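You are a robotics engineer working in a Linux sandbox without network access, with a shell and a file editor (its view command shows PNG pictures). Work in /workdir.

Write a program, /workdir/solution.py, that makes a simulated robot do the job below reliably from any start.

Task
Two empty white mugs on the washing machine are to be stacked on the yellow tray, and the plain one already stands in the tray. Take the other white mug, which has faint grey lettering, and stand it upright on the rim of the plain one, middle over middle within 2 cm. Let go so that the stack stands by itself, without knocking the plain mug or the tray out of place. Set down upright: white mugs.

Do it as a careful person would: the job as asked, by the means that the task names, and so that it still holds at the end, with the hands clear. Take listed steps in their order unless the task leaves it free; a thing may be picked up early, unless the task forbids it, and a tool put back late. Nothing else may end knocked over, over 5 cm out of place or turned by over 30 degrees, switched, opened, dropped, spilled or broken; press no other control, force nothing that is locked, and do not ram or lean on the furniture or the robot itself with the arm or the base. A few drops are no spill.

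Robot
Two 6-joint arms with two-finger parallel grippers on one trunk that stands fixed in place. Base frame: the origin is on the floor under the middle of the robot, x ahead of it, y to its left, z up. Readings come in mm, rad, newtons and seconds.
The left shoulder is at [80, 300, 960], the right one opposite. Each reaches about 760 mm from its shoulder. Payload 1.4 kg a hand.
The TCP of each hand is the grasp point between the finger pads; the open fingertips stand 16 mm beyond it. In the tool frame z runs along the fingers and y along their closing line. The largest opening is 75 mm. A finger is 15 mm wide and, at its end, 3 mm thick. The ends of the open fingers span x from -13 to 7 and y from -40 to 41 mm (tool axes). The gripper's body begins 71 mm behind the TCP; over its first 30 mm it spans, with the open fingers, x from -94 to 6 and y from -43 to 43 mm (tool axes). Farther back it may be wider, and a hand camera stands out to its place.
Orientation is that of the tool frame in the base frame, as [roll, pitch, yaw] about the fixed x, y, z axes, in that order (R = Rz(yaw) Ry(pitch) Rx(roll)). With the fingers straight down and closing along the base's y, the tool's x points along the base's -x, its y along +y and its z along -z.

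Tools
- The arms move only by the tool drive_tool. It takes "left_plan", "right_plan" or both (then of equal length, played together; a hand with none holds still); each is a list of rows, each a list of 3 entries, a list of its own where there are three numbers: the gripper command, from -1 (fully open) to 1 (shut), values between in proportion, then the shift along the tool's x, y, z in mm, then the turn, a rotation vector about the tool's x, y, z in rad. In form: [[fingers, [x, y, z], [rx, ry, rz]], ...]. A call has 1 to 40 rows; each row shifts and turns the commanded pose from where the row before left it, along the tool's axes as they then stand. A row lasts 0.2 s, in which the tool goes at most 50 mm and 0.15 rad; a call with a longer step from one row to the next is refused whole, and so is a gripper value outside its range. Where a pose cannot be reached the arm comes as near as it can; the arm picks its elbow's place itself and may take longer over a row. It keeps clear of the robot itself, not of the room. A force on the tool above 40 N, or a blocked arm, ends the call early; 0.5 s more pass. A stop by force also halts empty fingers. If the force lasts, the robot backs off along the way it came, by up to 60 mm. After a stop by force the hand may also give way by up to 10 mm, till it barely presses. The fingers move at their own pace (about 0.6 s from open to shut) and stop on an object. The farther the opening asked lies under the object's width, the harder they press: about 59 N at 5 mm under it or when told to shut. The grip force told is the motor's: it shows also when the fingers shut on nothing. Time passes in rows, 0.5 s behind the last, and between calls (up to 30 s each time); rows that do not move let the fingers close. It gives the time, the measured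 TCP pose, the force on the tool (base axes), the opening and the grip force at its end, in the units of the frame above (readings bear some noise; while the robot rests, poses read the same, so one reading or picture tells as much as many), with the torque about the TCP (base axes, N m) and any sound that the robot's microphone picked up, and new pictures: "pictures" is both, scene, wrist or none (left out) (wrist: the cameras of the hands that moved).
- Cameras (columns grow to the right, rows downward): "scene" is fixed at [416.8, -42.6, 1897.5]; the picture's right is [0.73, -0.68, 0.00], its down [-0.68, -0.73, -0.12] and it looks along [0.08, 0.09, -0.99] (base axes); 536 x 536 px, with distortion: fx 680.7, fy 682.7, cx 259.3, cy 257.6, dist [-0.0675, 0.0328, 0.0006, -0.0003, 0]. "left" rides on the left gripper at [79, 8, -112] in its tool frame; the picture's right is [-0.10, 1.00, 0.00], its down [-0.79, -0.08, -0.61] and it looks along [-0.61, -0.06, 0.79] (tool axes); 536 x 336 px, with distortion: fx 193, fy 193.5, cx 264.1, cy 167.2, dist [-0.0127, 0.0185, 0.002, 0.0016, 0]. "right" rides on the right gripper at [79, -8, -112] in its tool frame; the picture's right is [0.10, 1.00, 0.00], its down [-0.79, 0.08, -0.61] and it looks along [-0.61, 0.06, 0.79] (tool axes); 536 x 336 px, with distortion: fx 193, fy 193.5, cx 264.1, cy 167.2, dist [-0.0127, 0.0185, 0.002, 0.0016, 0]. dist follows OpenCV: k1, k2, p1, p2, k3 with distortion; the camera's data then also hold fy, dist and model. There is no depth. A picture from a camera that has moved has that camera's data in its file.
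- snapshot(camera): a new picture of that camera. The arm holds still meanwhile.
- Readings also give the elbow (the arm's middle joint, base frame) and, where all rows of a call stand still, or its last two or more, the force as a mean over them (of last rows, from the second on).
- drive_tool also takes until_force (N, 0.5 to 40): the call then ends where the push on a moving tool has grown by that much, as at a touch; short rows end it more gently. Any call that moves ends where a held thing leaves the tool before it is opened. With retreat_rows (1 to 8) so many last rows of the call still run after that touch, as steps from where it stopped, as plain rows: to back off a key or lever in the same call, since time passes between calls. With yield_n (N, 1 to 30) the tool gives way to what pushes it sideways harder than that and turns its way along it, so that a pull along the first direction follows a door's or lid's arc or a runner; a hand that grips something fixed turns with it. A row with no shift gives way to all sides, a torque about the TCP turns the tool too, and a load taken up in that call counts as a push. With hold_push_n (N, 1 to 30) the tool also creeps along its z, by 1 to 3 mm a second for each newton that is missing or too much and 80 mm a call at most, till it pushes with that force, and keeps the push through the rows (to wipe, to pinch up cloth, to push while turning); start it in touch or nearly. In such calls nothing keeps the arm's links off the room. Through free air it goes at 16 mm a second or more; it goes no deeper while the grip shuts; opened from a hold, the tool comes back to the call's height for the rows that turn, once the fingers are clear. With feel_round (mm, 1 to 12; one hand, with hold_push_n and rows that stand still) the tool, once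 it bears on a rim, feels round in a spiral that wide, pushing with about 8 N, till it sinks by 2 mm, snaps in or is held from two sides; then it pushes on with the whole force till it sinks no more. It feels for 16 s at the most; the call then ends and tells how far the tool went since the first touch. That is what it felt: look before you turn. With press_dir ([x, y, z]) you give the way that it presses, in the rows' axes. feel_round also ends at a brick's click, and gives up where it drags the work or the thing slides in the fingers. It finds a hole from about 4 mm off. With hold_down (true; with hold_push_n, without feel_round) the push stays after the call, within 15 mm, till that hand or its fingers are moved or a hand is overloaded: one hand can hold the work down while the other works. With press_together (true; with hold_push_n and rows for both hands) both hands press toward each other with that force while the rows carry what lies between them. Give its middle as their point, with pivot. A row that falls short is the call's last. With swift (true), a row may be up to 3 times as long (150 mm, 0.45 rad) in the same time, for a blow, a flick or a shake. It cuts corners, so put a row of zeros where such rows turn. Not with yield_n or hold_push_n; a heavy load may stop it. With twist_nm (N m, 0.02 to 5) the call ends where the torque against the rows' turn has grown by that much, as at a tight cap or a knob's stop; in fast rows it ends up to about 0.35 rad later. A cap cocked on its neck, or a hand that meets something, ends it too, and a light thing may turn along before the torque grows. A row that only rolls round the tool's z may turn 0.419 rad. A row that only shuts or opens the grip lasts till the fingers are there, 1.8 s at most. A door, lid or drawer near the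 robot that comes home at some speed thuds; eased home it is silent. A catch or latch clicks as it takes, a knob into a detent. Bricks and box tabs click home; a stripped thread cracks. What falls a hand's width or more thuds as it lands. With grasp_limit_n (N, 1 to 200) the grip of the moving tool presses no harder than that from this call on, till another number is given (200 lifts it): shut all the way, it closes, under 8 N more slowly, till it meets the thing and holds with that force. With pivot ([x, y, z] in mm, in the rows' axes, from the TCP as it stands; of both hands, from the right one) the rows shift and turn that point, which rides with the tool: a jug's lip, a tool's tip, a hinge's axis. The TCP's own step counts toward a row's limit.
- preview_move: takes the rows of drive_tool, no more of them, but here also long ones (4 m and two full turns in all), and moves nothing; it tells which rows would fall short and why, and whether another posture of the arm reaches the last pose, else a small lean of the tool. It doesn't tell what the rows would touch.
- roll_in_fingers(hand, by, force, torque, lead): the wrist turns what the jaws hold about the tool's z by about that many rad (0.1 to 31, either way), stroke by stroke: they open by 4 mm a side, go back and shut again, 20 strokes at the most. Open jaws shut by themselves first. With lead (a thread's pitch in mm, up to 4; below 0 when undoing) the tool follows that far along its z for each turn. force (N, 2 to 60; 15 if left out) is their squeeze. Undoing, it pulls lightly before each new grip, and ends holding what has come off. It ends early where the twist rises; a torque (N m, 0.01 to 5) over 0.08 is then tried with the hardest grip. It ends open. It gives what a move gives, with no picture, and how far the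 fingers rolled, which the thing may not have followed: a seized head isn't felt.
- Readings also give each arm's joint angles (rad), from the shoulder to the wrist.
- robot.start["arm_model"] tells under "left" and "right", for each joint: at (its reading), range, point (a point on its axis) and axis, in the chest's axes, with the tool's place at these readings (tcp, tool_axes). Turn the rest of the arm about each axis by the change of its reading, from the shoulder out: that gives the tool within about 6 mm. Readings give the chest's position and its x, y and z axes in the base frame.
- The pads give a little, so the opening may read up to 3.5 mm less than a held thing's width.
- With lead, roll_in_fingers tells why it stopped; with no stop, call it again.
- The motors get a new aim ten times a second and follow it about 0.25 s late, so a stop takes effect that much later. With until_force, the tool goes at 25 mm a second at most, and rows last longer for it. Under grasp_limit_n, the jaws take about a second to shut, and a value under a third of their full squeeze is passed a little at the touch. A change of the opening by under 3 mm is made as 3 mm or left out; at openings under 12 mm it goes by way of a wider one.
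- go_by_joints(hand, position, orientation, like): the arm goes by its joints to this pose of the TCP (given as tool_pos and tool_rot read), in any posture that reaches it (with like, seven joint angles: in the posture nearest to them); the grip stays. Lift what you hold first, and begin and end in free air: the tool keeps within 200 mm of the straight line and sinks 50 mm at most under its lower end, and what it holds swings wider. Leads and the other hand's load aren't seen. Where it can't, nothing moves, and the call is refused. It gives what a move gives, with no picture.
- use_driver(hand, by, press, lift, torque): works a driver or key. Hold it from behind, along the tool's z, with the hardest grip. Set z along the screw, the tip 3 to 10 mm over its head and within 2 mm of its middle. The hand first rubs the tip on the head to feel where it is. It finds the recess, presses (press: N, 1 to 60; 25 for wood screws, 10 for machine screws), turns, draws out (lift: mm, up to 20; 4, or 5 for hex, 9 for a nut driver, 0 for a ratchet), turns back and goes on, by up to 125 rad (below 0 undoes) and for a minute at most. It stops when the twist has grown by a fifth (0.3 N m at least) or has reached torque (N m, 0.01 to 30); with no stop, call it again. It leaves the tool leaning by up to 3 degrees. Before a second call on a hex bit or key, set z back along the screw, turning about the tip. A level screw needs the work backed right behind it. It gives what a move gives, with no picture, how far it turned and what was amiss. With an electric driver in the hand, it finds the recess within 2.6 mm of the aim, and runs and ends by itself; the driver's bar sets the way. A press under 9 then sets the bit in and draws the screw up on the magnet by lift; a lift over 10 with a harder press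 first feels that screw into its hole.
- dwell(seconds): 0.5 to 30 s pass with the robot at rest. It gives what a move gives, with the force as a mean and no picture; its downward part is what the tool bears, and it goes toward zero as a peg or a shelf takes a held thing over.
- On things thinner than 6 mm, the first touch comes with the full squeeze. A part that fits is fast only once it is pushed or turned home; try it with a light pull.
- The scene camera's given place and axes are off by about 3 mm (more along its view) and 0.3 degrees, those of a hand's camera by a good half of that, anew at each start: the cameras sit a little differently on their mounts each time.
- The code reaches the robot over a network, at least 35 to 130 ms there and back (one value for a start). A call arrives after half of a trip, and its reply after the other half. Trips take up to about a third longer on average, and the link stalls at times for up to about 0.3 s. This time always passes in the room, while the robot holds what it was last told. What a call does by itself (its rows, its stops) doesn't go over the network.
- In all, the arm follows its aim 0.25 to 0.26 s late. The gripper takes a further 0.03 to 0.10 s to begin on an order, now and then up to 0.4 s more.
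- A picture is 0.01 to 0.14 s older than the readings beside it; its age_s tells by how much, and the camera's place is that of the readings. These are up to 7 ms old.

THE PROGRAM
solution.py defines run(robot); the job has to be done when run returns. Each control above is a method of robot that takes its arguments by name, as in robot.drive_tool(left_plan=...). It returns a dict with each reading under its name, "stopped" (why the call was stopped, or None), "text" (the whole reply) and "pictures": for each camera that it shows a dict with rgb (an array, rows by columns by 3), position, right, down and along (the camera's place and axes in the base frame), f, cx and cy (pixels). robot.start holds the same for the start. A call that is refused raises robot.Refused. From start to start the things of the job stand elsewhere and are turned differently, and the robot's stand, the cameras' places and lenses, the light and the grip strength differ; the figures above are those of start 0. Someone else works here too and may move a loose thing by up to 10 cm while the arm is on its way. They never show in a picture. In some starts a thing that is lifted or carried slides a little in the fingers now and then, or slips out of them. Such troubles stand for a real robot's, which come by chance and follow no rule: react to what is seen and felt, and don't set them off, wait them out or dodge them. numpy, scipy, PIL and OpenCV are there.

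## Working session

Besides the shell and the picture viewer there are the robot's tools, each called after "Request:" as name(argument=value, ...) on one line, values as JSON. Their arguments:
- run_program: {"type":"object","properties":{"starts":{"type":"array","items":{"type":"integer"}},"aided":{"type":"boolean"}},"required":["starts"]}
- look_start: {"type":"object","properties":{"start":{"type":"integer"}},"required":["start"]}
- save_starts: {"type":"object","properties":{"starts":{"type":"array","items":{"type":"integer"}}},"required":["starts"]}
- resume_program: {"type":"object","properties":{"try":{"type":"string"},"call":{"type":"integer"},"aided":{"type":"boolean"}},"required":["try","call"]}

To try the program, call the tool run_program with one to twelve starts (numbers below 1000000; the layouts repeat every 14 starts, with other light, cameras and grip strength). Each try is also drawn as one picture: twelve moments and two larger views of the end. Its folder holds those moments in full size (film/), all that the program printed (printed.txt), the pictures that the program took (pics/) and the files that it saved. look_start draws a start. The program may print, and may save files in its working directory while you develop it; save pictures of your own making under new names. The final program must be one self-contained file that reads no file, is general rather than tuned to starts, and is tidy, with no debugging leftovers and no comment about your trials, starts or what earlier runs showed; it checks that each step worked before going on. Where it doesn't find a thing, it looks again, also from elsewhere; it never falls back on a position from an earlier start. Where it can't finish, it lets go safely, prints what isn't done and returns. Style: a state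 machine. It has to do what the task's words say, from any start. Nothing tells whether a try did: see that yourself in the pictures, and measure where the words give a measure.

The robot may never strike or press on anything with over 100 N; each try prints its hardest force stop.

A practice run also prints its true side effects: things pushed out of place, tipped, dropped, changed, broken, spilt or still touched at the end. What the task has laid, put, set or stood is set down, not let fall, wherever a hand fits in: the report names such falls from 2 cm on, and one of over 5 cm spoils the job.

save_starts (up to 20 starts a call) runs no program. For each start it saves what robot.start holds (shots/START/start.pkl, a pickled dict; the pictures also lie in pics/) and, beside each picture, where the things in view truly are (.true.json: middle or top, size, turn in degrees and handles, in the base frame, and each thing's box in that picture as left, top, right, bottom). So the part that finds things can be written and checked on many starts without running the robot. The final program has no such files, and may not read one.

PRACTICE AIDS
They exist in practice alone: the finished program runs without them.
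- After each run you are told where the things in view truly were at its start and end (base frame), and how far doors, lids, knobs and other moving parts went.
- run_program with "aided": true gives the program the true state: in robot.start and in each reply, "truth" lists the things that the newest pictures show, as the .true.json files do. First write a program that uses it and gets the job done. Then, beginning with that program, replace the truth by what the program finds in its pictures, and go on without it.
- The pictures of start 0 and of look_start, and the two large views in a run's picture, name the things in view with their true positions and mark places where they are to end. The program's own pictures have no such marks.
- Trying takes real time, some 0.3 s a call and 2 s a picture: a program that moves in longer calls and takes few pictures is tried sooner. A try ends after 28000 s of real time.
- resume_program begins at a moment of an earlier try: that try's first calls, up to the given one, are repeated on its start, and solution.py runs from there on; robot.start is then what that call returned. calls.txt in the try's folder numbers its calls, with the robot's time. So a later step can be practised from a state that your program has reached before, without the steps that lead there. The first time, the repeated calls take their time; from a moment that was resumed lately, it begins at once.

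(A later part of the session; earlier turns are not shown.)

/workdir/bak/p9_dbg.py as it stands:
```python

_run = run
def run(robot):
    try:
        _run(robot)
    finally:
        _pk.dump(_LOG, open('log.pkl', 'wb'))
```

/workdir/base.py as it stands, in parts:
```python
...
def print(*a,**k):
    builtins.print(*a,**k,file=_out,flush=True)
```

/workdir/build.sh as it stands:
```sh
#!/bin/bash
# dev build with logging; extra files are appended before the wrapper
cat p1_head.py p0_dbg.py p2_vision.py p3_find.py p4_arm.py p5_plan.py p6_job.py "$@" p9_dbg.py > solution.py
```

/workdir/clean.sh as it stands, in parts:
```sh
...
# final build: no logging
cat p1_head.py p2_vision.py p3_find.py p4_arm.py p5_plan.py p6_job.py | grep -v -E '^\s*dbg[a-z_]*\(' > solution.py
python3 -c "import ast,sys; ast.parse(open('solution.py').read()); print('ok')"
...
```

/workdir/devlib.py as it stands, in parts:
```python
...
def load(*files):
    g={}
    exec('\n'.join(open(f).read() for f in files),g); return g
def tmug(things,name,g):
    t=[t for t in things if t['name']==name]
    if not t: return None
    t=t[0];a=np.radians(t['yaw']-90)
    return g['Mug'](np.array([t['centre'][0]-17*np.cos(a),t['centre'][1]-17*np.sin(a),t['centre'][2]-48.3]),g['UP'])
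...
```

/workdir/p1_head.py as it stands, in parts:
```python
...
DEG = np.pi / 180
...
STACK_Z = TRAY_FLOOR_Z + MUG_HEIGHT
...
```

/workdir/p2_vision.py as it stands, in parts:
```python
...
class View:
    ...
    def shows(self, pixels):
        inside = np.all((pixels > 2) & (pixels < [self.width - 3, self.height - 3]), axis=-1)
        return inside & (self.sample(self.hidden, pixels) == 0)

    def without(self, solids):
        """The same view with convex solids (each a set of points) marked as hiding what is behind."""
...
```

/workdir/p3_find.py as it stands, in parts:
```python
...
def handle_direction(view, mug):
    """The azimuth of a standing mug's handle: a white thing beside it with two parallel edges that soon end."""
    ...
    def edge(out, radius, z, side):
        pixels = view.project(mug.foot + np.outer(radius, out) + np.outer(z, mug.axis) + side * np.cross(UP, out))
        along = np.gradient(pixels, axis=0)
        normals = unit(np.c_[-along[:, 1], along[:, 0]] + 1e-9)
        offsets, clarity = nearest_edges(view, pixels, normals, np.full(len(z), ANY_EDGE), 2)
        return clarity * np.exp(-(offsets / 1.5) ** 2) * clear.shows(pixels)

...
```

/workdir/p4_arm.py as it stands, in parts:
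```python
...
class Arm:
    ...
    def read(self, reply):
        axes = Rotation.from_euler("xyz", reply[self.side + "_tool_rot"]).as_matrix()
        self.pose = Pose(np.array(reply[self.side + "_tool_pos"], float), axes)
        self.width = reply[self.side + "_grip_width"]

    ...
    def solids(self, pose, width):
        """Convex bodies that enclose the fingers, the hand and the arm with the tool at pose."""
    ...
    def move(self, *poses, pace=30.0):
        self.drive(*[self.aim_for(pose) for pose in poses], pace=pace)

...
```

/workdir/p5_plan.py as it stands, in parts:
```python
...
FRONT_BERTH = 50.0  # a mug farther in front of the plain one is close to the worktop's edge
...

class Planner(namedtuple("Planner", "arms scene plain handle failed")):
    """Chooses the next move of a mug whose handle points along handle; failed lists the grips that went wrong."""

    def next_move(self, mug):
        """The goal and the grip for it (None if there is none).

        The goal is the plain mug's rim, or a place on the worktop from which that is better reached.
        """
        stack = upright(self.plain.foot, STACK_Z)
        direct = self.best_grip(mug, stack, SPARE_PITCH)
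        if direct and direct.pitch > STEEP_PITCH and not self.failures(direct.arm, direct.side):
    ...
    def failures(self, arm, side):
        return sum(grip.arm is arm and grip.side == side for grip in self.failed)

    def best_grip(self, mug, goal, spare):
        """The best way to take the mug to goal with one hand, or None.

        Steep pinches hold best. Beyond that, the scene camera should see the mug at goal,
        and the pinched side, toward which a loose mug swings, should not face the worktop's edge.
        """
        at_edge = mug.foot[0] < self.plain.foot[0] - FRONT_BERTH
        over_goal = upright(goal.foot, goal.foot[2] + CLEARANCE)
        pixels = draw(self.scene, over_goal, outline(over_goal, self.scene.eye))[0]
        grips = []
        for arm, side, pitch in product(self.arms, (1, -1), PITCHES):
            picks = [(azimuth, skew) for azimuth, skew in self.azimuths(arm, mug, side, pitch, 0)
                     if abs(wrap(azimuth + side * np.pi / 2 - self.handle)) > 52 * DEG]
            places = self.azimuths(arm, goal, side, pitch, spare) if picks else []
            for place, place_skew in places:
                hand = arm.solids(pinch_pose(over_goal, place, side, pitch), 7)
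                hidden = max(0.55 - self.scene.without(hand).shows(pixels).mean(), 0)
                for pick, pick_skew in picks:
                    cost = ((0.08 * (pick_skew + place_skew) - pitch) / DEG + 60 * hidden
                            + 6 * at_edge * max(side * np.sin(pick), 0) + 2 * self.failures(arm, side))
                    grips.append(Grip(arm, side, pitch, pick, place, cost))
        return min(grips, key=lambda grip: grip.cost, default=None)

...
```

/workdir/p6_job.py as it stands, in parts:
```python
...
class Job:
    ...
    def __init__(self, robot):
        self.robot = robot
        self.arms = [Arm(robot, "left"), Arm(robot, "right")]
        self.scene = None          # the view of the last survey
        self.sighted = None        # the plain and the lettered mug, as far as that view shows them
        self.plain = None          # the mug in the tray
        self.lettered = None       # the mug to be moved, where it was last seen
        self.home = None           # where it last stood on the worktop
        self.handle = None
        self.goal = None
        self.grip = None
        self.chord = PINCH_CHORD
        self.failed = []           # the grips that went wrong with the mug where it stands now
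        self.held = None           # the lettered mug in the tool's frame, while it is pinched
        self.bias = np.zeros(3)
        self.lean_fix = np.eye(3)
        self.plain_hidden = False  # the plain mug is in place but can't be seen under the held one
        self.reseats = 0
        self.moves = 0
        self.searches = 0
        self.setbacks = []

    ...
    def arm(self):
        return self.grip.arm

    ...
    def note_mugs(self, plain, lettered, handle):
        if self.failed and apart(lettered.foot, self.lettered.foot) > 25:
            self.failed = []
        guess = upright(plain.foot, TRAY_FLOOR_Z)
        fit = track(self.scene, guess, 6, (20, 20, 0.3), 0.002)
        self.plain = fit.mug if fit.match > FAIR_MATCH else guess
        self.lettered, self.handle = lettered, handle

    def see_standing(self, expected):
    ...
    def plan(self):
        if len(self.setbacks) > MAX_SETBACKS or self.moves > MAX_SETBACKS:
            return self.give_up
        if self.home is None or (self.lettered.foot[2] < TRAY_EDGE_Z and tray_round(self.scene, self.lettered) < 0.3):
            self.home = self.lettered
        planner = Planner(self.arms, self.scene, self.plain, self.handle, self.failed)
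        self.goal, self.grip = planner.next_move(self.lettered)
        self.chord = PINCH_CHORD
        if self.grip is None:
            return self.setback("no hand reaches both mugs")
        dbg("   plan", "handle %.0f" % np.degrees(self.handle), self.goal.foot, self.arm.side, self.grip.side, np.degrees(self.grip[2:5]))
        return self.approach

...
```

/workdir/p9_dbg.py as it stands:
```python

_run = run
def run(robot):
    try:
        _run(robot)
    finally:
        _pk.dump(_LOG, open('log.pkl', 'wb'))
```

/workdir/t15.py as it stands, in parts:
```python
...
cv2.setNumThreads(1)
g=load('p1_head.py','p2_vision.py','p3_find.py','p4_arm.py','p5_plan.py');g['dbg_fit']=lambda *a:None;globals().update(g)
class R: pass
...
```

```bash
cd /workdir; python3 - <<'EOF'
def sub(f,a,b):
    s=open(f).read(); assert s.count(a)==1,(f,a,s.count(a)); open(f,'w').write(s.replace(a,b))
sub('p5_plan.py','''class Planner(namedtuple("Planner", "arms scene plain handle failed")):
    """Chooses the next move of a mug whose handle points along handle; failed lists the grips that went wrong."""
''','''class Planner(namedtuple("Planner", "arms scene plain plain_handle handle failed")):
    """Chooses the lettered mug's next move. The handles are azimuths; failed lists the grips that went wrong."""
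''')
sub('p5_plan.py','''        Steep pinches hold best. Beyond that, the scene camera should see the mug at goal,
        and the pinched side, toward which a loose mug swings, should not face the worktop's edge.
        """
        at_edge = mug.foot[0] < self.plain.foot[0] - FRONT_BERTH
''','''        Steep pinches hold best. Beyond that, the scene camera should see the mug over the plain one,
        the two handles should end up in line, and the pinched side, toward which a loose mug swings,
        should not face the worktop's edge.
        """
        stacking = goal.foot[2] == STACK_Z
        at_edge = mug.foot[0] < self.plain.foot[0] - FRONT_BERTH
''')
sub('p5_plan.py','''                hidden = max(0.55 - self.scene.without(hand).shows(pixels).mean(), 0)
''','''                hidden = max(0.55 - self.scene.without(hand).shows(pixels).mean(), 0) if stacking else 0
''')
sub('p5_plan.py','''                    cost = ((0.08 * (pick_skew + place_skew) - pitch) / DEG + 60 * hidden
                            + 6 * at_edge * max(side * np.sin(pick), 0) + 2 * self.failures(arm, side))
''','''                    crossed = 1 - np.cos(self.handle + place - pick - self.plain_handle)
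                    facing_edge = max(side * np.sin(pick), 0) if at_edge else 0
                    cost = ((0.08 * (pick_skew + place_skew) - pitch) / DEG
                            + 60 * hidden + 10 * crossed + 6 * facing_edge + 2 * self.failures(arm, side))
''')
sub('p6_job.py','''        self.handle = None
''','''        self.plain_handle = None   # the azimuths of the two handles
        self.handle = None
''')
sub('p6_job.py','''        self.lettered, self.handle = lettered, handle
''','''        self.plain_handle = handle_direction(self.scene, self.plain)
        self.lettered, self.handle = lettered, handle
''')
sub('p6_job.py','''Planner(self.arms, self.scene, self.plain, self.handle, self.failed)''','''Planner(self.arms, self.scene, self.plain, self.plain_handle, self.handle, self.failed)''')
EOF
cat > t_plan2.py <<'EOF'
from devlib import *
import types,multiprocessing as mp
S=pickle.load(open('shots/0/start.pkl','rb'))
G=[load('p1_head.py','p2_vision.py','p3_find.py','p4_arm.py',f) for f in ('bak/p5_v6.py','p5_plan.py')]
def one(d):
    try: L=pickle.load(open(d+'/log.pkl','rb'))
    except: return []
    out=[]
    for i,e in enumerate(L):
        if e['cam']!='scene' or e['state']!='survey' or not e['truth']: continue
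        res=[]
        for k,g in enumerate(G):
            A=[g['Arm'](types.SimpleNamespace(start=S),s) for s in ('left','right')]
            v=g['View'](e['pic']).without([so for a in A for so in a.solids(g['Pose'](*e['arms'][a.side][0]),75)])
            m,p=tmug(e['truth'],'wrapped mug blank',g),tmug(e['truth'],'plain mug',g)
            if m is None or p is None or abs(m.foot[2]-850)>5: break
            h=np.radians([t['yaw']-90 for t in e['truth'] if t['name']=='wrapped mug blank'][0])
            m=g['track'](v,m,10,(20,20,0.3),0.002).mug;p=g['track'](v,p,10,(20,20,0.3),0.002).mug
            P=g['Planner'](A,v,p,*([0.0] if k else []),h,[])
            goal,gr=P.next_move(m)
            res.append('%s %s%+d p%.0f turn %3.0f'%('stk' if goal.foot[2]>900 else 'via',gr.arm.side[0],gr.side,np.degrees(gr.pitch),np.degrees(h+gr.place-gr.pick)) if gr else 'None')
        if res: out.append('%s %d h%.0f %s | %s'%(d[5:],i,np.degrees(h),*res) if res[0][:11]!=res[1][:11] or abs(float(res[1][-3:]))>35 else None)
    return out
if __name__=='__main__':
    ds=[d for d in sorted(glob.glob('runs/0*')) if int(d[5:8]) in (24,25,27,29,30)]
    with mp.Pool(4) as P: R=sum(P.map(one,ds),[])
    print(len(R)); print('\n'.join(r for r in R if r))
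EOF
time python3 t_plan2.py
```

```text
88
024_start57 0 h0 via r-1 p56 turn  10 | via r+1 p56 turn   8
024_start57 12 h-13 via r-1 p56 turn  -4 | via r+1 p56 turn  -4
024_start61 2 h1 via r-1 p56 turn  33 | via r+1 p56 turn  13
024_start62 0 h0 via r-1 p56 turn  14 | via r+1 p56 turn  13
025_start57 0 h0 via r-1 p56 turn  10 | via r+1 p56 turn   8
027_start74 21 h30 stk l-1 p46 turn  82 | stk l-1 p46 turn  52
027_start75 0 h0 via r-1 p56 turn  19 | via r+1 p56 turn   8
027_start75 7 h17 via r-1 p56 turn  32 | via r+1 p56 turn  23
027_start85 0 h0 via r-1 p56 turn  11 | via r+1 p56 turn  13
029_start82 10 h20 stk l-1 p50 turn  38 | stk l+1 p50 turn  19
real	2m14.569s
user	4m3.379s
sys	0m6.502s
```

```bash
cd /workdir; ./build.sh; python3 -c "import ast; ast.parse(open('solution.py').read())"
```

```text
(no output)
```

Request:
run_program(starts=[82,125,74,57,75,61,140,142], aided=true)

```text
start 82: the program ran to its end; ended at 99 s after 69 calls; force stops 0; side effects: none; picture: runs/031_start82/film.png
truly, at the start (base frame, mm): wrapped mug blank middle [508.0, -48.0, 898.0], turned 90.0 degrees; plain mug middle [517.0, 130.0, 902.0], turned 90.0 degrees; washing machine soap drawer middle [417.0, 236.0, 770.0], slid to 0.0 (shut 0.0, open 200.0); washing machine start button middle [334.0, -205.0, 760.0], slid to -0.0 (shut 0.0, open 2.0); finished work tray middle [500.0, 130.0, 865.0], turned -180.0 degrees; washing machine power button middle [334.0, -100.0, 760.0], slid to -0.0 (shut 0.0, open 2.0); washing machine program dial middle [326.0, 55.0, 776.0], turned to -0.0 degrees (shut 0.0, open 315.0); lint roller middle [470.0, 600.0, 876.0], turned 100.0 degrees; fabric softener middle [710.0, 170.0, 981.0], turned -100.0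 degrees; laundry detergent middle [690.0, -70.0, 991.0], turned -90.0 degrees; lid middle [710.0, 170.0, 1098.0], turned -100.0 degrees; lid middle [690.0, -70.0, 1116.0], turned -90.0 degrees
truly, at the end (base frame, mm): wrapped mug blank middle [522.0, 132.0, 999.0], turned 98.0 degrees; plain mug middle [517.0, 130.0, 902.0], turned 90.0 degrees; washing machine soap drawer middle [417.0, 236.0, 770.0], slid to 0.0 (shut 0.0, open 200.0); washing machine start button middle [334.0, -205.0, 760.0], slid to -0.0 (shut 0.0, open 2.0); finished work tray middle [500.0, 130.0, 865.0], turned 180.0 degrees; washing machine power button middle [334.0, -100.0, 760.0], slid to -0.0 (shut 0.0, open 2.0); washing machine program dial middle [326.0, 55.0, 776.0], turned to -0.0 degrees (shut 0.0, open 315.0); fabric softener middle [710.0, 170.0, 981.0], turned -100.0 degrees; lid middle [710.0, 170.0, 1098.0], turned -100.0 degrees
truly, parts that move: washing machine soap drawer slides from 0 (shut) to 200 (open) mm: 0 at the start, 0 to 0 on the way, 0 at the end; washing machine start button slides from 0 (shut) to 2 (open) mm: -0 at the start, -0 to -0 on the way, -0 at the end; washing machine power button slides from 0 (shut) to 2 (open) mm: -0 at the start, -0 to -0 on the way, -0 at the end; washing machine program dial turns from 0 (shut) to 315 (open) degrees: -0 at the start, -0 to -0 on the way, -0 at the end
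Setback: the arm halted (stopped in row 7 (left hand): the held thing left the tool; the commanded pose is now the measured one)
Done: the mug stands on the plain one, 5 mm from its middle.

start 125: the program ran to its end; ended at 116 s after 92 calls; force stops 0; side effects: none; picture: runs/031_start125/film.png
truly, at the start (base frame, mm): wrapped mug blank middle [419.0, -178.0, 898.0], turned 90.0 degrees; plain mug middle [517.0, 80.0, 902.0], turned 90.0 degrees; washing machine start button middle [334.0, -255.0, 760.0], slid to -0.0 (shut 0.0, open 2.0); washing machine soap drawer middle [417.0, 186.0, 770.0], slid to 0.0 (shut 0.0, open 200.0); tumble dryer start button middle [314.0, 385.0, 760.0], slid to -0.0 (shut 0.0, open 2.0); washing machine power button middle [334.0, -150.0, 760.0], slid to -0.0 (shut 0.0, open 2.0); finished work tray middle [500.0, 80.0, 865.0], turned -180.0 degrees; lint roller middle [470.0, 550.0, 876.0], turned 100.0 degrees; washing machine program dial middle [326.0, 5.0, 776.0], turned to -0.0 degrees (shut 0.0, open 315.0); laundry detergent middle [690.0, -120.0, 991.0], turned -90.0 degrees; fabric softener middle [710.0, 120.0, 981.0], turned -100.0 degrees; lid middle [690.0, -120.0, 1116.0], turned -90.0 degrees; lid middle [710.0, 120.0, 1098.0], turned -100.0 degrees
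truly, at the end (base frame, mm): wrapped mug blank middle [516.0, 79.0, 999.0], turned 92.0 degrees; plain mug middle [517.0, 80.0, 902.0], turned 90.0 degrees; washing machine start button middle [334.0, -255.0, 760.0], slid to -0.0 (shut 0.0, open 2.0); tumble dryer start button middle [314.0, 385.0, 760.0], slid to -0.0 (shut 0.0, open 2.0); washing machine soap drawer middle [417.0, 186.0, 770.0], slid to 0.0 (shut 0.0, open 200.0); washing machine power button middle [334.0, -150.0, 760.0], slid to -0.0 (shut 0.0, open 2.0); lint roller middle [470.0, 550.0, 876.0], turned 100.0 degrees; finished work tray middle [500.0, 80.0, 865.0], turned -180.0 degrees; washing machine program dial middle [326.0, 5.0, 776.0], turned to -0.0 degrees (shut 0.0, open 315.0); laundry detergent middle [690.0, -120.0, 991.0], turned -90.0 degrees; lid middle [690.0, -120.0, 1116.0], turned -90.0 degrees
truly, parts that move: washing machine start button slides from 0 (shut) to 2 (open) mm: -0 at the start, -0 to -0 on the way, -0 at the end; washing machine soap drawer slides from 0 (shut) to 200 (open) mm: 0 at the start, 0 to 0 on the way, 0 at the end; tumble dryer start button slides from 0 (shut) to 2 (open) mm: -0 at the start, -0 to -0 on the way, -0 at the end; washing machine power button slides from 0 (shut) to 2 (open) mm: -0 at the start, -0 to -0 on the way, -0 at the end; washing machine program dial turns from 0 (shut) to 315 (open) degrees: -0 at the start, -0 to -0 on the way, -0 at the end
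Setback: the hand's camera did not find the mug where it had been seen
Done: the mug stands on the plain one, 2 mm from its middle.

start 74: the program ran to its end; ended at 84 s after 68 calls; force stops 0; side effects: none; picture: runs/031_start74/film.png
truly, at the start (base frame, mm): wrapped mug blank middle [399.0, -141.0, 898.0], turned 90.0 degrees; plain mug middle [517.0, 130.0, 902.0], turned 90.0 degrees; washing machine soap drawer middle [417.0, 236.0, 770.0], slid to 0.0 (shut 0.0, open 200.0); washing machine start button middle [334.0, -205.0, 760.0], slid to -0.0 (shut 0.0, open 2.0); finished work tray middle [500.0, 130.0, 865.0], turned -180.0 degrees; washing machine power button middle [334.0, -100.0, 760.0], slid to -0.0 (shut 0.0, open 2.0); washing machine program dial middle [326.0, 55.0, 776.0], turned to -0.0 degrees (shut 0.0, open 315.0); tumble dryer power button middle [314.0, 540.0, 760.0], slid to -0.0 (shut 0.0, open 2.0); lint roller middle [470.0, 600.0, 876.0], turned 100.0 degrees; fabric softener middle [710.0, 170.0, 981.0], turned -100.0 degrees; laundry detergent middle [690.0, -70.0, 991.0], turned -90.0 degrees; lid middle [710.0, 170.0, 1098.0], turned -100.0 degrees; lid middle [690.0, -70.0, 1116.0], turned -90.0 degrees
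truly, at the end (base frame, mm): wrapped mug blank middle [517.0, 133.0, 999.0], turned 99.0 degrees; plain mug middle [517.0, 130.0, 902.0], turned 90.0 degrees; washing machine soap drawer middle [417.0, 236.0, 770.0], slid to 0.0 (shut 0.0, open 200.0); washing machine start button middle [334.0, -205.0, 760.0], slid to -0.0 (shut 0.0, open 2.0); finished work tray middle [500.0, 130.0, 865.0], turned -180.0 degrees; tumble dryer power button middle [314.0, 540.0, 760.0], slid to -0.0 (shut 0.0, open 2.0); washing machine power button middle [334.0, -100.0, 760.0], slid to -0.0 (shut 0.0, open 2.0); washing machine program dial middle [326.0, 55.0, 776.0], turned to -0.0 degrees (shut 0.0, open 315.0); fabric softener middle [710.0, 170.0, 981.0], turned -100.0 degrees; lid middle [710.0, 170.0, 1098.0], turned -100.0 degrees
truly, parts that move: washing machine soap drawer slides from 0 (shut) to 200 (open) mm: 0 at the start, 0 to 0 on the way, 0 at the end; washing machine start button slides from 0 (shut) to 2 (open) mm: -0 at the start, -0 to -0 on the way, -0 at the end; washing machine power button slides from 0 (shut) to 2 (open) mm: -0 at the start, -0 to -0 on the way, -0 at the end; washing machine program dial turns from 0 (shut) to 315 (open) degrees: -0 at the start, -0 to -0 on the way, -0 at the end; tumble dryer power button slides from 0 (shut) to 2 (open) mm: -0 at the start, -0 to -0 on the way, -0 at the end; tumble dryer start button slides from 0 (shut) to 2 (open) mm: -0 at the start, -0 to -0 on the way, -0 at the end
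Setback: the arm halted (stopped in row 10 (left hand): the held thing left the tool; the commanded pose is now the measured one)
Done: the mug stands on the plain one, 1 mm from its middle.

start 57: the program ran to its end; ended at 148 s after 126 calls; force stops 0; side effects: none; picture: runs/031_start57/film.png
truly, at the start (base frame, mm): wrapped mug blank middle [484.0, -225.0, 898.0], turned 90.0 degrees; plain mug middle [517.0, 80.0, 902.0], turned 90.0 degrees; washing machine start button middle [334.0, -255.0, 760.0], slid to -0.0 (shut 0.0, open 2.0); washing machine soap drawer middle [417.0, 186.0, 770.0], slid to 0.0 (shut 0.0, open 200.0); tumble dryer start button middle [314.0, 385.0, 760.0], slid to -0.0 (shut 0.0, open 2.0); washing machine power button middle [334.0, -150.0, 760.0], slid to -0.0 (shut 0.0, open 2.0); finished work tray middle [500.0, 80.0, 865.0], turned -180.0 degrees; tumble dryer power button middle [314.0, 490.0, 760.0], slid to -0.0 (shut 0.0, open 2.0); lint roller middle [470.0, 550.0, 876.0], turned 100.0 degrees; washing machine program dial middle [326.0, 5.0, 776.0], turned to -0.0 degrees (shut 0.0, open 315.0); fabric softener middle [710.0, 120.0, 981.0], turned -100.0 degrees; lid middle [710.0, 120.0, 1098.0], turned -100.0 degrees; laundry detergent middle [690.0, -120.0, 991.0], turned -90.0 degrees
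truly, at the end (base frame, mm): wrapped mug blank middle [524.0, 88.0, 999.0], turned 112.0 degrees; plain mug middle [517.0, 80.0, 902.0], turned 90.0 degrees; tumble dryer start button middle [314.0, 385.0, 760.0], slid to -0.0 (shut 0.0, open 2.0); washing machine start button middle [334.0, -255.0, 760.0], slid to -0.0 (shut 0.0, open 2.0); tumble dryer power button middle [314.0, 490.0, 760.0], slid to -0.0 (shut 0.0, open 2.0); washing machine soap drawer middle [417.0, 186.0, 770.0], slid to 0.0 (shut 0.0, open 200.0); washing machine power button middle [334.0, -150.0, 760.0], slid to -0.0 (shut 0.0, open 2.0); lint roller middle [470.0, 550.0, 876.0], turned 100.0 degrees; finished work tray middle [500.0, 80.0, 865.0], turned 180.0 degrees; washing machine program dial middle [326.0, 5.0, 776.0], turned to -0.0 degrees (shut 0.0, open 315.0); laundry detergent middle [690.0, -120.0, 991.0], turned -90.0 degrees
truly, parts that move: washing machine start button slides from 0 (shut) to 2 (open) mm: -0 at the start, -0 to -0 on the way, -0 at the end; washing machine soap drawer slides from 0 (shut) to 200 (open) mm: 0 at the start, 0 to 0 on the way, 0 at the end; tumble dryer start button slides from 0 (shut) to 2 (open) mm: -0 at the start, -0 to -0 on the way, -0 at the end; washing machine power button slides from 0 (shut) to 2 (open) mm: -0 at the start, -0 to -0 on the way, -0 at the end; tumble dryer power button slides from 0 (shut) to 2 (open) mm: -0 at the start, -0 to -0 on the way, -0 at the end; washing machine program dial turns from 0 (shut) to 315 (open) degrees: -0 at the start, -0 to -0 on the way, -0 at the end
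Setback: the arm halted (stopped in row 9 (right hand): the held thing left the tool; the commanded pose is now the measured one)
Done: the mug stands on the plain one, 8 mm from its middle.

start 75: the program ran to its end; ended at 139 s after 114 calls; force stops 0; side effects: none; picture: runs/031_start75/film.png
truly, at the start (base frame, mm): wrapped mug blank middle [480.0, -152.0, 898.0], turned 90.0 degrees; plain mug middle [517.0, 130.0, 902.0], turned 90.0 degrees; washing machine soap drawer middle [417.0, 236.0, 770.0], slid to 0.0 (shut 0.0, open 200.0); washing machine start button middle [334.0, -205.0, 760.0], slid to -0.0 (shut 0.0, open 2.0); tumble dryer start button middle [314.0, 435.0, 760.0], slid to -0.0 (shut 0.0, open 2.0); finished work tray middle [500.0, 130.0, 865.0], turned -180.0 degrees; washing machine power button middle [334.0, -100.0, 760.0], slid to -0.0 (shut 0.0, open 2.0); washing machine program dial middle [326.0, 55.0, 776.0], turned to -0.0 degrees (shut 0.0, open 315.0); lint roller middle [470.0, 600.0, 876.0], turned 100.0 degrees; fabric softener middle [710.0, 170.0, 981.0], turned -100.0 degrees; laundry detergent middle [690.0, -70.0, 991.0], turned -90.0 degrees; lid middle [710.0, 170.0, 1098.0], turned -100.0 degrees; lid middle [690.0, -70.0, 1116.0], turned -90.0 degrees
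truly, at the end (base frame, mm): wrapped mug blank middle [518.0, 136.0, 999.0], turned 113.0 degrees; plain mug middle [517.0, 131.0, 902.0], turned 90.0 degrees; tumble dryer start button middle [314.0, 435.0, 760.0], slid to -0.0 (shut 0.0, open 2.0); washing machine start button middle [334.0, -205.0, 760.0], slid to -0.0 (shut 0.0, open 2.0); washing machine soap drawer middle [417.0, 236.0, 770.0], slid to 0.0 (shut 0.0, open 200.0); finished work tray middle [500.0, 132.0, 865.0], turned -180.0 degrees; washing machine power button middle [334.0, -100.0, 760.0], slid to -0.0 (shut 0.0, open 2.0); washing machine program dial middle [326.0, 55.0, 776.0], turned to -0.0 degrees (shut 0.0, open 315.0); lint roller middle [470.0, 600.0, 876.0], turned 100.0 degrees; fabric softener middle [710.0, 170.0, 981.0], turned -100.0 degrees; lid middle [710.0, 170.0, 1098.0], turned -100.0 degrees
truly, parts that move: washing machine soap drawer slides from 0 (shut) to 200 (open) mm: 0 at the start, 0 to 0 on the way, 0 at the end; washing machine start button slides from 0 (shut) to 2 (open) mm: -0 at the start, -0 to -0 on the way, -0 at the end; tumble dryer start button slides from 0 (shut) to 2 (open) mm: -0 at the start, -0 to -0 on the way, -0 at the end; washing machine power button slides from 0 (shut) to 2 (open) mm: -0 at the start, -0 to -0 on the way, -0 at the end; washing machine program dial turns from 0 (shut) to 315 (open) degrees: -0 at the start, -0 to -0 on the way, -0 at the end; tumble dryer program dial turns from 0 (shut) to 315 (open) degrees: -0 at the start, -0 to -0 on the way, -0 at the end
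Setback: the arm halted (stopped in row 7 (left hand): the held thing left the tool; the commanded pose is now the measured one)
Done: the mug stands on the plain one, 3 mm from its middle.

start 61: the program ran to its end; ended at 98 s after 81 calls; force stops 0; side effects: none; picture: runs/031_start61/film.png
truly, at the start (base frame, mm): wrapped mug blank middle [480.0, -152.0, 898.0], turned 90.0 degrees; plain mug middle [517.0, 130.0, 902.0], turned 90.0 degrees; washing machine soap drawer middle [417.0, 236.0, 770.0], slid to 0.0 (shut 0.0, open 200.0); washing machine start button middle [334.0, -205.0, 760.0], slid to -0.0 (shut 0.0, open 2.0); finished work tray middle [500.0, 130.0, 865.0], turned -180.0 degrees; washing machine power button middle [334.0, -100.0, 760.0], slid to -0.0 (shut 0.0, open 2.0); washing machine program dial middle [326.0, 55.0, 776.0], turned to -0.0 degrees (shut 0.0, open 315.0); lint roller middle [470.0, 600.0, 876.0], turned 100.0 degrees; fabric softener middle [710.0, 170.0, 981.0], turned -100.0 degrees; laundry detergent middle [690.0, -70.0, 991.0], turned -90.0 degrees; lid middle [710.0, 170.0, 1098.0], turned -100.0 degrees; tumble dryer program dial middle [306.0, 695.0, 776.0], turned to -0.0 degrees (shut 0.0, open 315.0); lid middle [690.0, -70.0, 1116.0], turned -90.0 degrees
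truly, at the end (base frame, mm): wrapped mug blank middle [515.0, 137.0, 999.0], turned 116.0 degrees; plain mug middle [517.0, 130.0, 902.0], turned 90.0 degrees; washing machine start button middle [334.0, -205.0, 760.0], slid to -0.0 (shut 0.0, open 2.0); washing machine soap drawer middle [417.0, 236.0, 770.0], slid to 0.0 (shut 0.0, open 200.0); finished work tray middle [500.0, 130.0, 865.0], turned 180.0 degrees; washing machine power button middle [334.0, -100.0, 760.0], slid to -0.0 (shut 0.0, open 2.0); washing machine program dial middle [326.0, 55.0, 776.0], turned to -0.0 degrees (shut 0.0, open 315.0); lint roller middle [470.0, 600.0, 876.0], turned 100.0 degrees; fabric softener middle [710.0, 170.0, 981.0], turned -100.0 degrees; tumble dryer program dial middle [306.0, 695.0, 776.0], turned to -0.0 degrees (shut 0.0, open 315.0); lid middle [710.0, 170.0, 1098.0], turned -100.0 degrees
truly, parts that move: washing machine soap drawer slides from 0 (shut) to 200 (open) mm: 0 at the start, 0 to 0 on the way, 0 at the end; washing machine start button slides from 0 (shut) to 2 (open) mm: -0 at the start, -0 to -0 on the way, -0 at the end; washing machine power button slides from 0 (shut) to 2 (open) mm: -0 at the start, -0 to -0 on the way, -0 at the end; washing machine program dial turns from 0 (shut) to 315 (open) degrees: -0 at the start, -0 to -0 on the way, -0 at the end; tumble dryer program dial turns from 0 (shut) to 315 (open) degrees: -0 at the start, -0 to -0 on the way, -0 at the end; tumble dryer start button slides from 0 (shut) to 2 (open) mm: -0 at the start, -0 to -0 on the way, -0 at the end
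Done: the mug stands on the plain one, 1 mm from its middle.

start 140: the program ran to its end; ended at 93 s after 61 calls; force stops 0; side effects: none; picture: runs/031_start140/film.png
truly, at the start (base frame, mm): wrapped mug blank middle [582.0, -97.0, 898.0], turned 90.0 degrees; plain mug middle [617.0, 130.0, 902.0], turned 90.0 degrees; washing machine start button middle [434.0, -205.0, 760.0], slid to -0.0 (shut 0.0, open 2.0); washing machine soap drawer middle [517.0, 236.0, 770.0], slid to 0.0 (shut 0.0, open 200.0); tumble dryer start button middle [414.0, 435.0, 760.0], slid to -0.0 (shut 0.0, open 2.0); washing machine power button middle [434.0, -100.0, 760.0], slid to -0.0 (shut 0.0, open 2.0); finished work tray middle [600.0, 130.0, 865.0], turned -180.0 degrees; washing machine program dial middle [426.0, 55.0, 776.0], turned to -0.0 degrees (shut 0.0, open 315.0); tumble dryer power button middle [414.0, 540.0, 760.0], slid to -0.0 (shut 0.0, open 2.0); lint roller middle [570.0, 600.0, 876.0], turned 100.0 degrees; fabric softener middle [810.0, 170.0, 981.0], turned -100.0 degrees
truly, at the end (base frame, mm): wrapped mug blank middle [633.0, -84.0, 898.0], turned 93.0 degrees; plain mug middle [617.0, 130.0, 902.0], turned 90.0 degrees; washing machine start button middle [434.0, -205.0, 760.0], slid to -0.0 (shut 0.0, open 2.0); washing machine soap drawer middle [517.0, 236.0, 770.0], slid to 0.0 (shut 0.0, open 200.0); washing machine power button middle [434.0, -100.0, 760.0], slid to -0.0 (shut 0.0, open 2.0); washing machine program dial middle [426.0, 55.0, 776.0], turned to -0.0 degrees (shut 0.0, open 315.0); finished work tray middle [600.0, 130.0, 865.0], turned -180.0 degrees; lint roller middle [570.0, 600.0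, 876.0], turned 100.0 degrees
truly, parts that move: washing machine start button slides from 0 (shut) to 2 (open) mm: -0 at the start, -0 to -0 on the way, -0 at the end; washing machine soap drawer slides from 0 (shut) to 200 (open) mm: 0 at the start, 0 to 0 on the way, 0 at the end; tumble dryer start button slides from 0 (shut) to 2 (open) mm: -0 at the start, -0 to -0 on the way, -0 at the end; washing machine power button slides from 0 (shut) to 2 (open) mm: -0 at the start, -0 to -0 on the way, -0 at the end; washing machine program dial turns from 0 (shut) to 315 (open) degrees: -0 at the start, -0 to -0 on the way, -0 at the end; tumble dryer power button slides from 0 (shut) to 2 (open) mm: -0 at the start, -0 to -0 on the way, -0 at the end
Setback: the hand's camera did not find the mug where it had been seen
Setback: the arm halted (stopped in row 7 (right hand): the held thing left the tool; the commanded pose is now the measured one)
Setback: the arm halted (stopped in row 8 (right hand): the held thing left the tool; the commanded pose is now the measured one)
Setback: no hand reaches both mugs
Setback: no hand reaches both mugs
Setback: no hand reaches both mugs
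Setback: no hand reaches both mugs
Setback: no hand reaches both mugs
Setback: no hand reaches both mugs
Not done: the lettered mug does not stand on the middle of the plain one. Last setback: no hand reaches both mugs.

start 142: the program ran to its end; ended at 197 s after 156 calls; force stops 0; side effects: none; picture: runs/031_start142/film.png
truly, at the start (base frame, mm): wrapped mug blank middle [562.0, -200.0, 898.0], turned 90.0 degrees; plain mug middle [517.0, 130.0, 902.0], turned 90.0 degrees; washing machine soap drawer middle [417.0, 236.0, 770.0], slid to 0.0 (shut 0.0, open 200.0); washing machine start button middle [334.0, -205.0, 760.0], slid to -0.0 (shut 0.0, open 2.0); finished work tray middle [500.0, 130.0, 865.0], turned -180.0 degrees; washing machine power button middle [334.0, -100.0, 760.0], slid to -0.0 (shut 0.0, open 2.0); washing machine program dial middle [326.0, 55.0, 776.0], turned to -0.0 degrees (shut 0.0, open 315.0); fabric softener middle [710.0, 170.0, 981.0], turned -100.0 degrees; lint roller middle [470.0, 600.0, 876.0], turned 100.0 degrees; laundry detergent middle [690.0, -70.0, 991.0], turned -90.0 degrees; lid middle [710.0, 170.0, 1098.0], turned -100.0 degrees; lid middle [690.0, -70.0, 1116.0], turned -90.0 degrees
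truly, at the end (base frame, mm): wrapped mug blank middle [515.0, 135.0, 999.0], turned 113.0 degrees; plain mug middle [517.0, 130.0, 902.0], turned 90.0 degrees; washing machine soap drawer middle [417.0, 236.0, 770.0], slid to 0.0 (shut 0.0, open 200.0); washing machine start button middle [334.0, -205.0, 760.0], slid to -0.0 (shut 0.0, open 2.0); finished work tray middle [500.0, 130.0, 865.0], turned -180.0 degrees; washing machine power button middle [334.0, -100.0, 760.0], slid to -0.0 (shut 0.0, open 2.0); washing machine program dial middle [326.0, 55.0, 776.0], turned to -0.0 degrees (shut 0.0, open 315.0); lint roller middle [470.0, 600.0, 876.0], turned 100.0 degrees; fabric softener middle [710.0, 170.0, 981.0], turned -100.0 degrees; lid middle [710.0, 170.0, 1098.0], turned -100.0 degrees
truly, parts that move: washing machine soap drawer slides from 0 (shut) to 200 (open) mm: 0 at the start, 0 to 0 on the way, 0 at the end; washing machine start button slides from 0 (shut) to 2 (open) mm: -0 at the start, -0 to -0 on the way, -0 at the end; washing machine power button slides from 0 (shut) to 2 (open) mm: -0 at the start, -0 to -0 on the way, -0 at the end; washing machine program dial turns from 0 (shut) to 315 (open) degrees: -0 at the start, -0 to -0 on the way, -0 at the end; tumble dryer program dial turns from 0 (shut) to 315 (open) degrees: -0 at the start, -0 to -0 on the way, -0 at the end
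Setback: the arm halted (stopped in row 9 (left hand): the held thing left the tool; the commanded pose is now the measured one)
Setback: the mug was lost from its place as the fingers came down
Done: the mug stands on the plain one, 2 mm from its middle.
```

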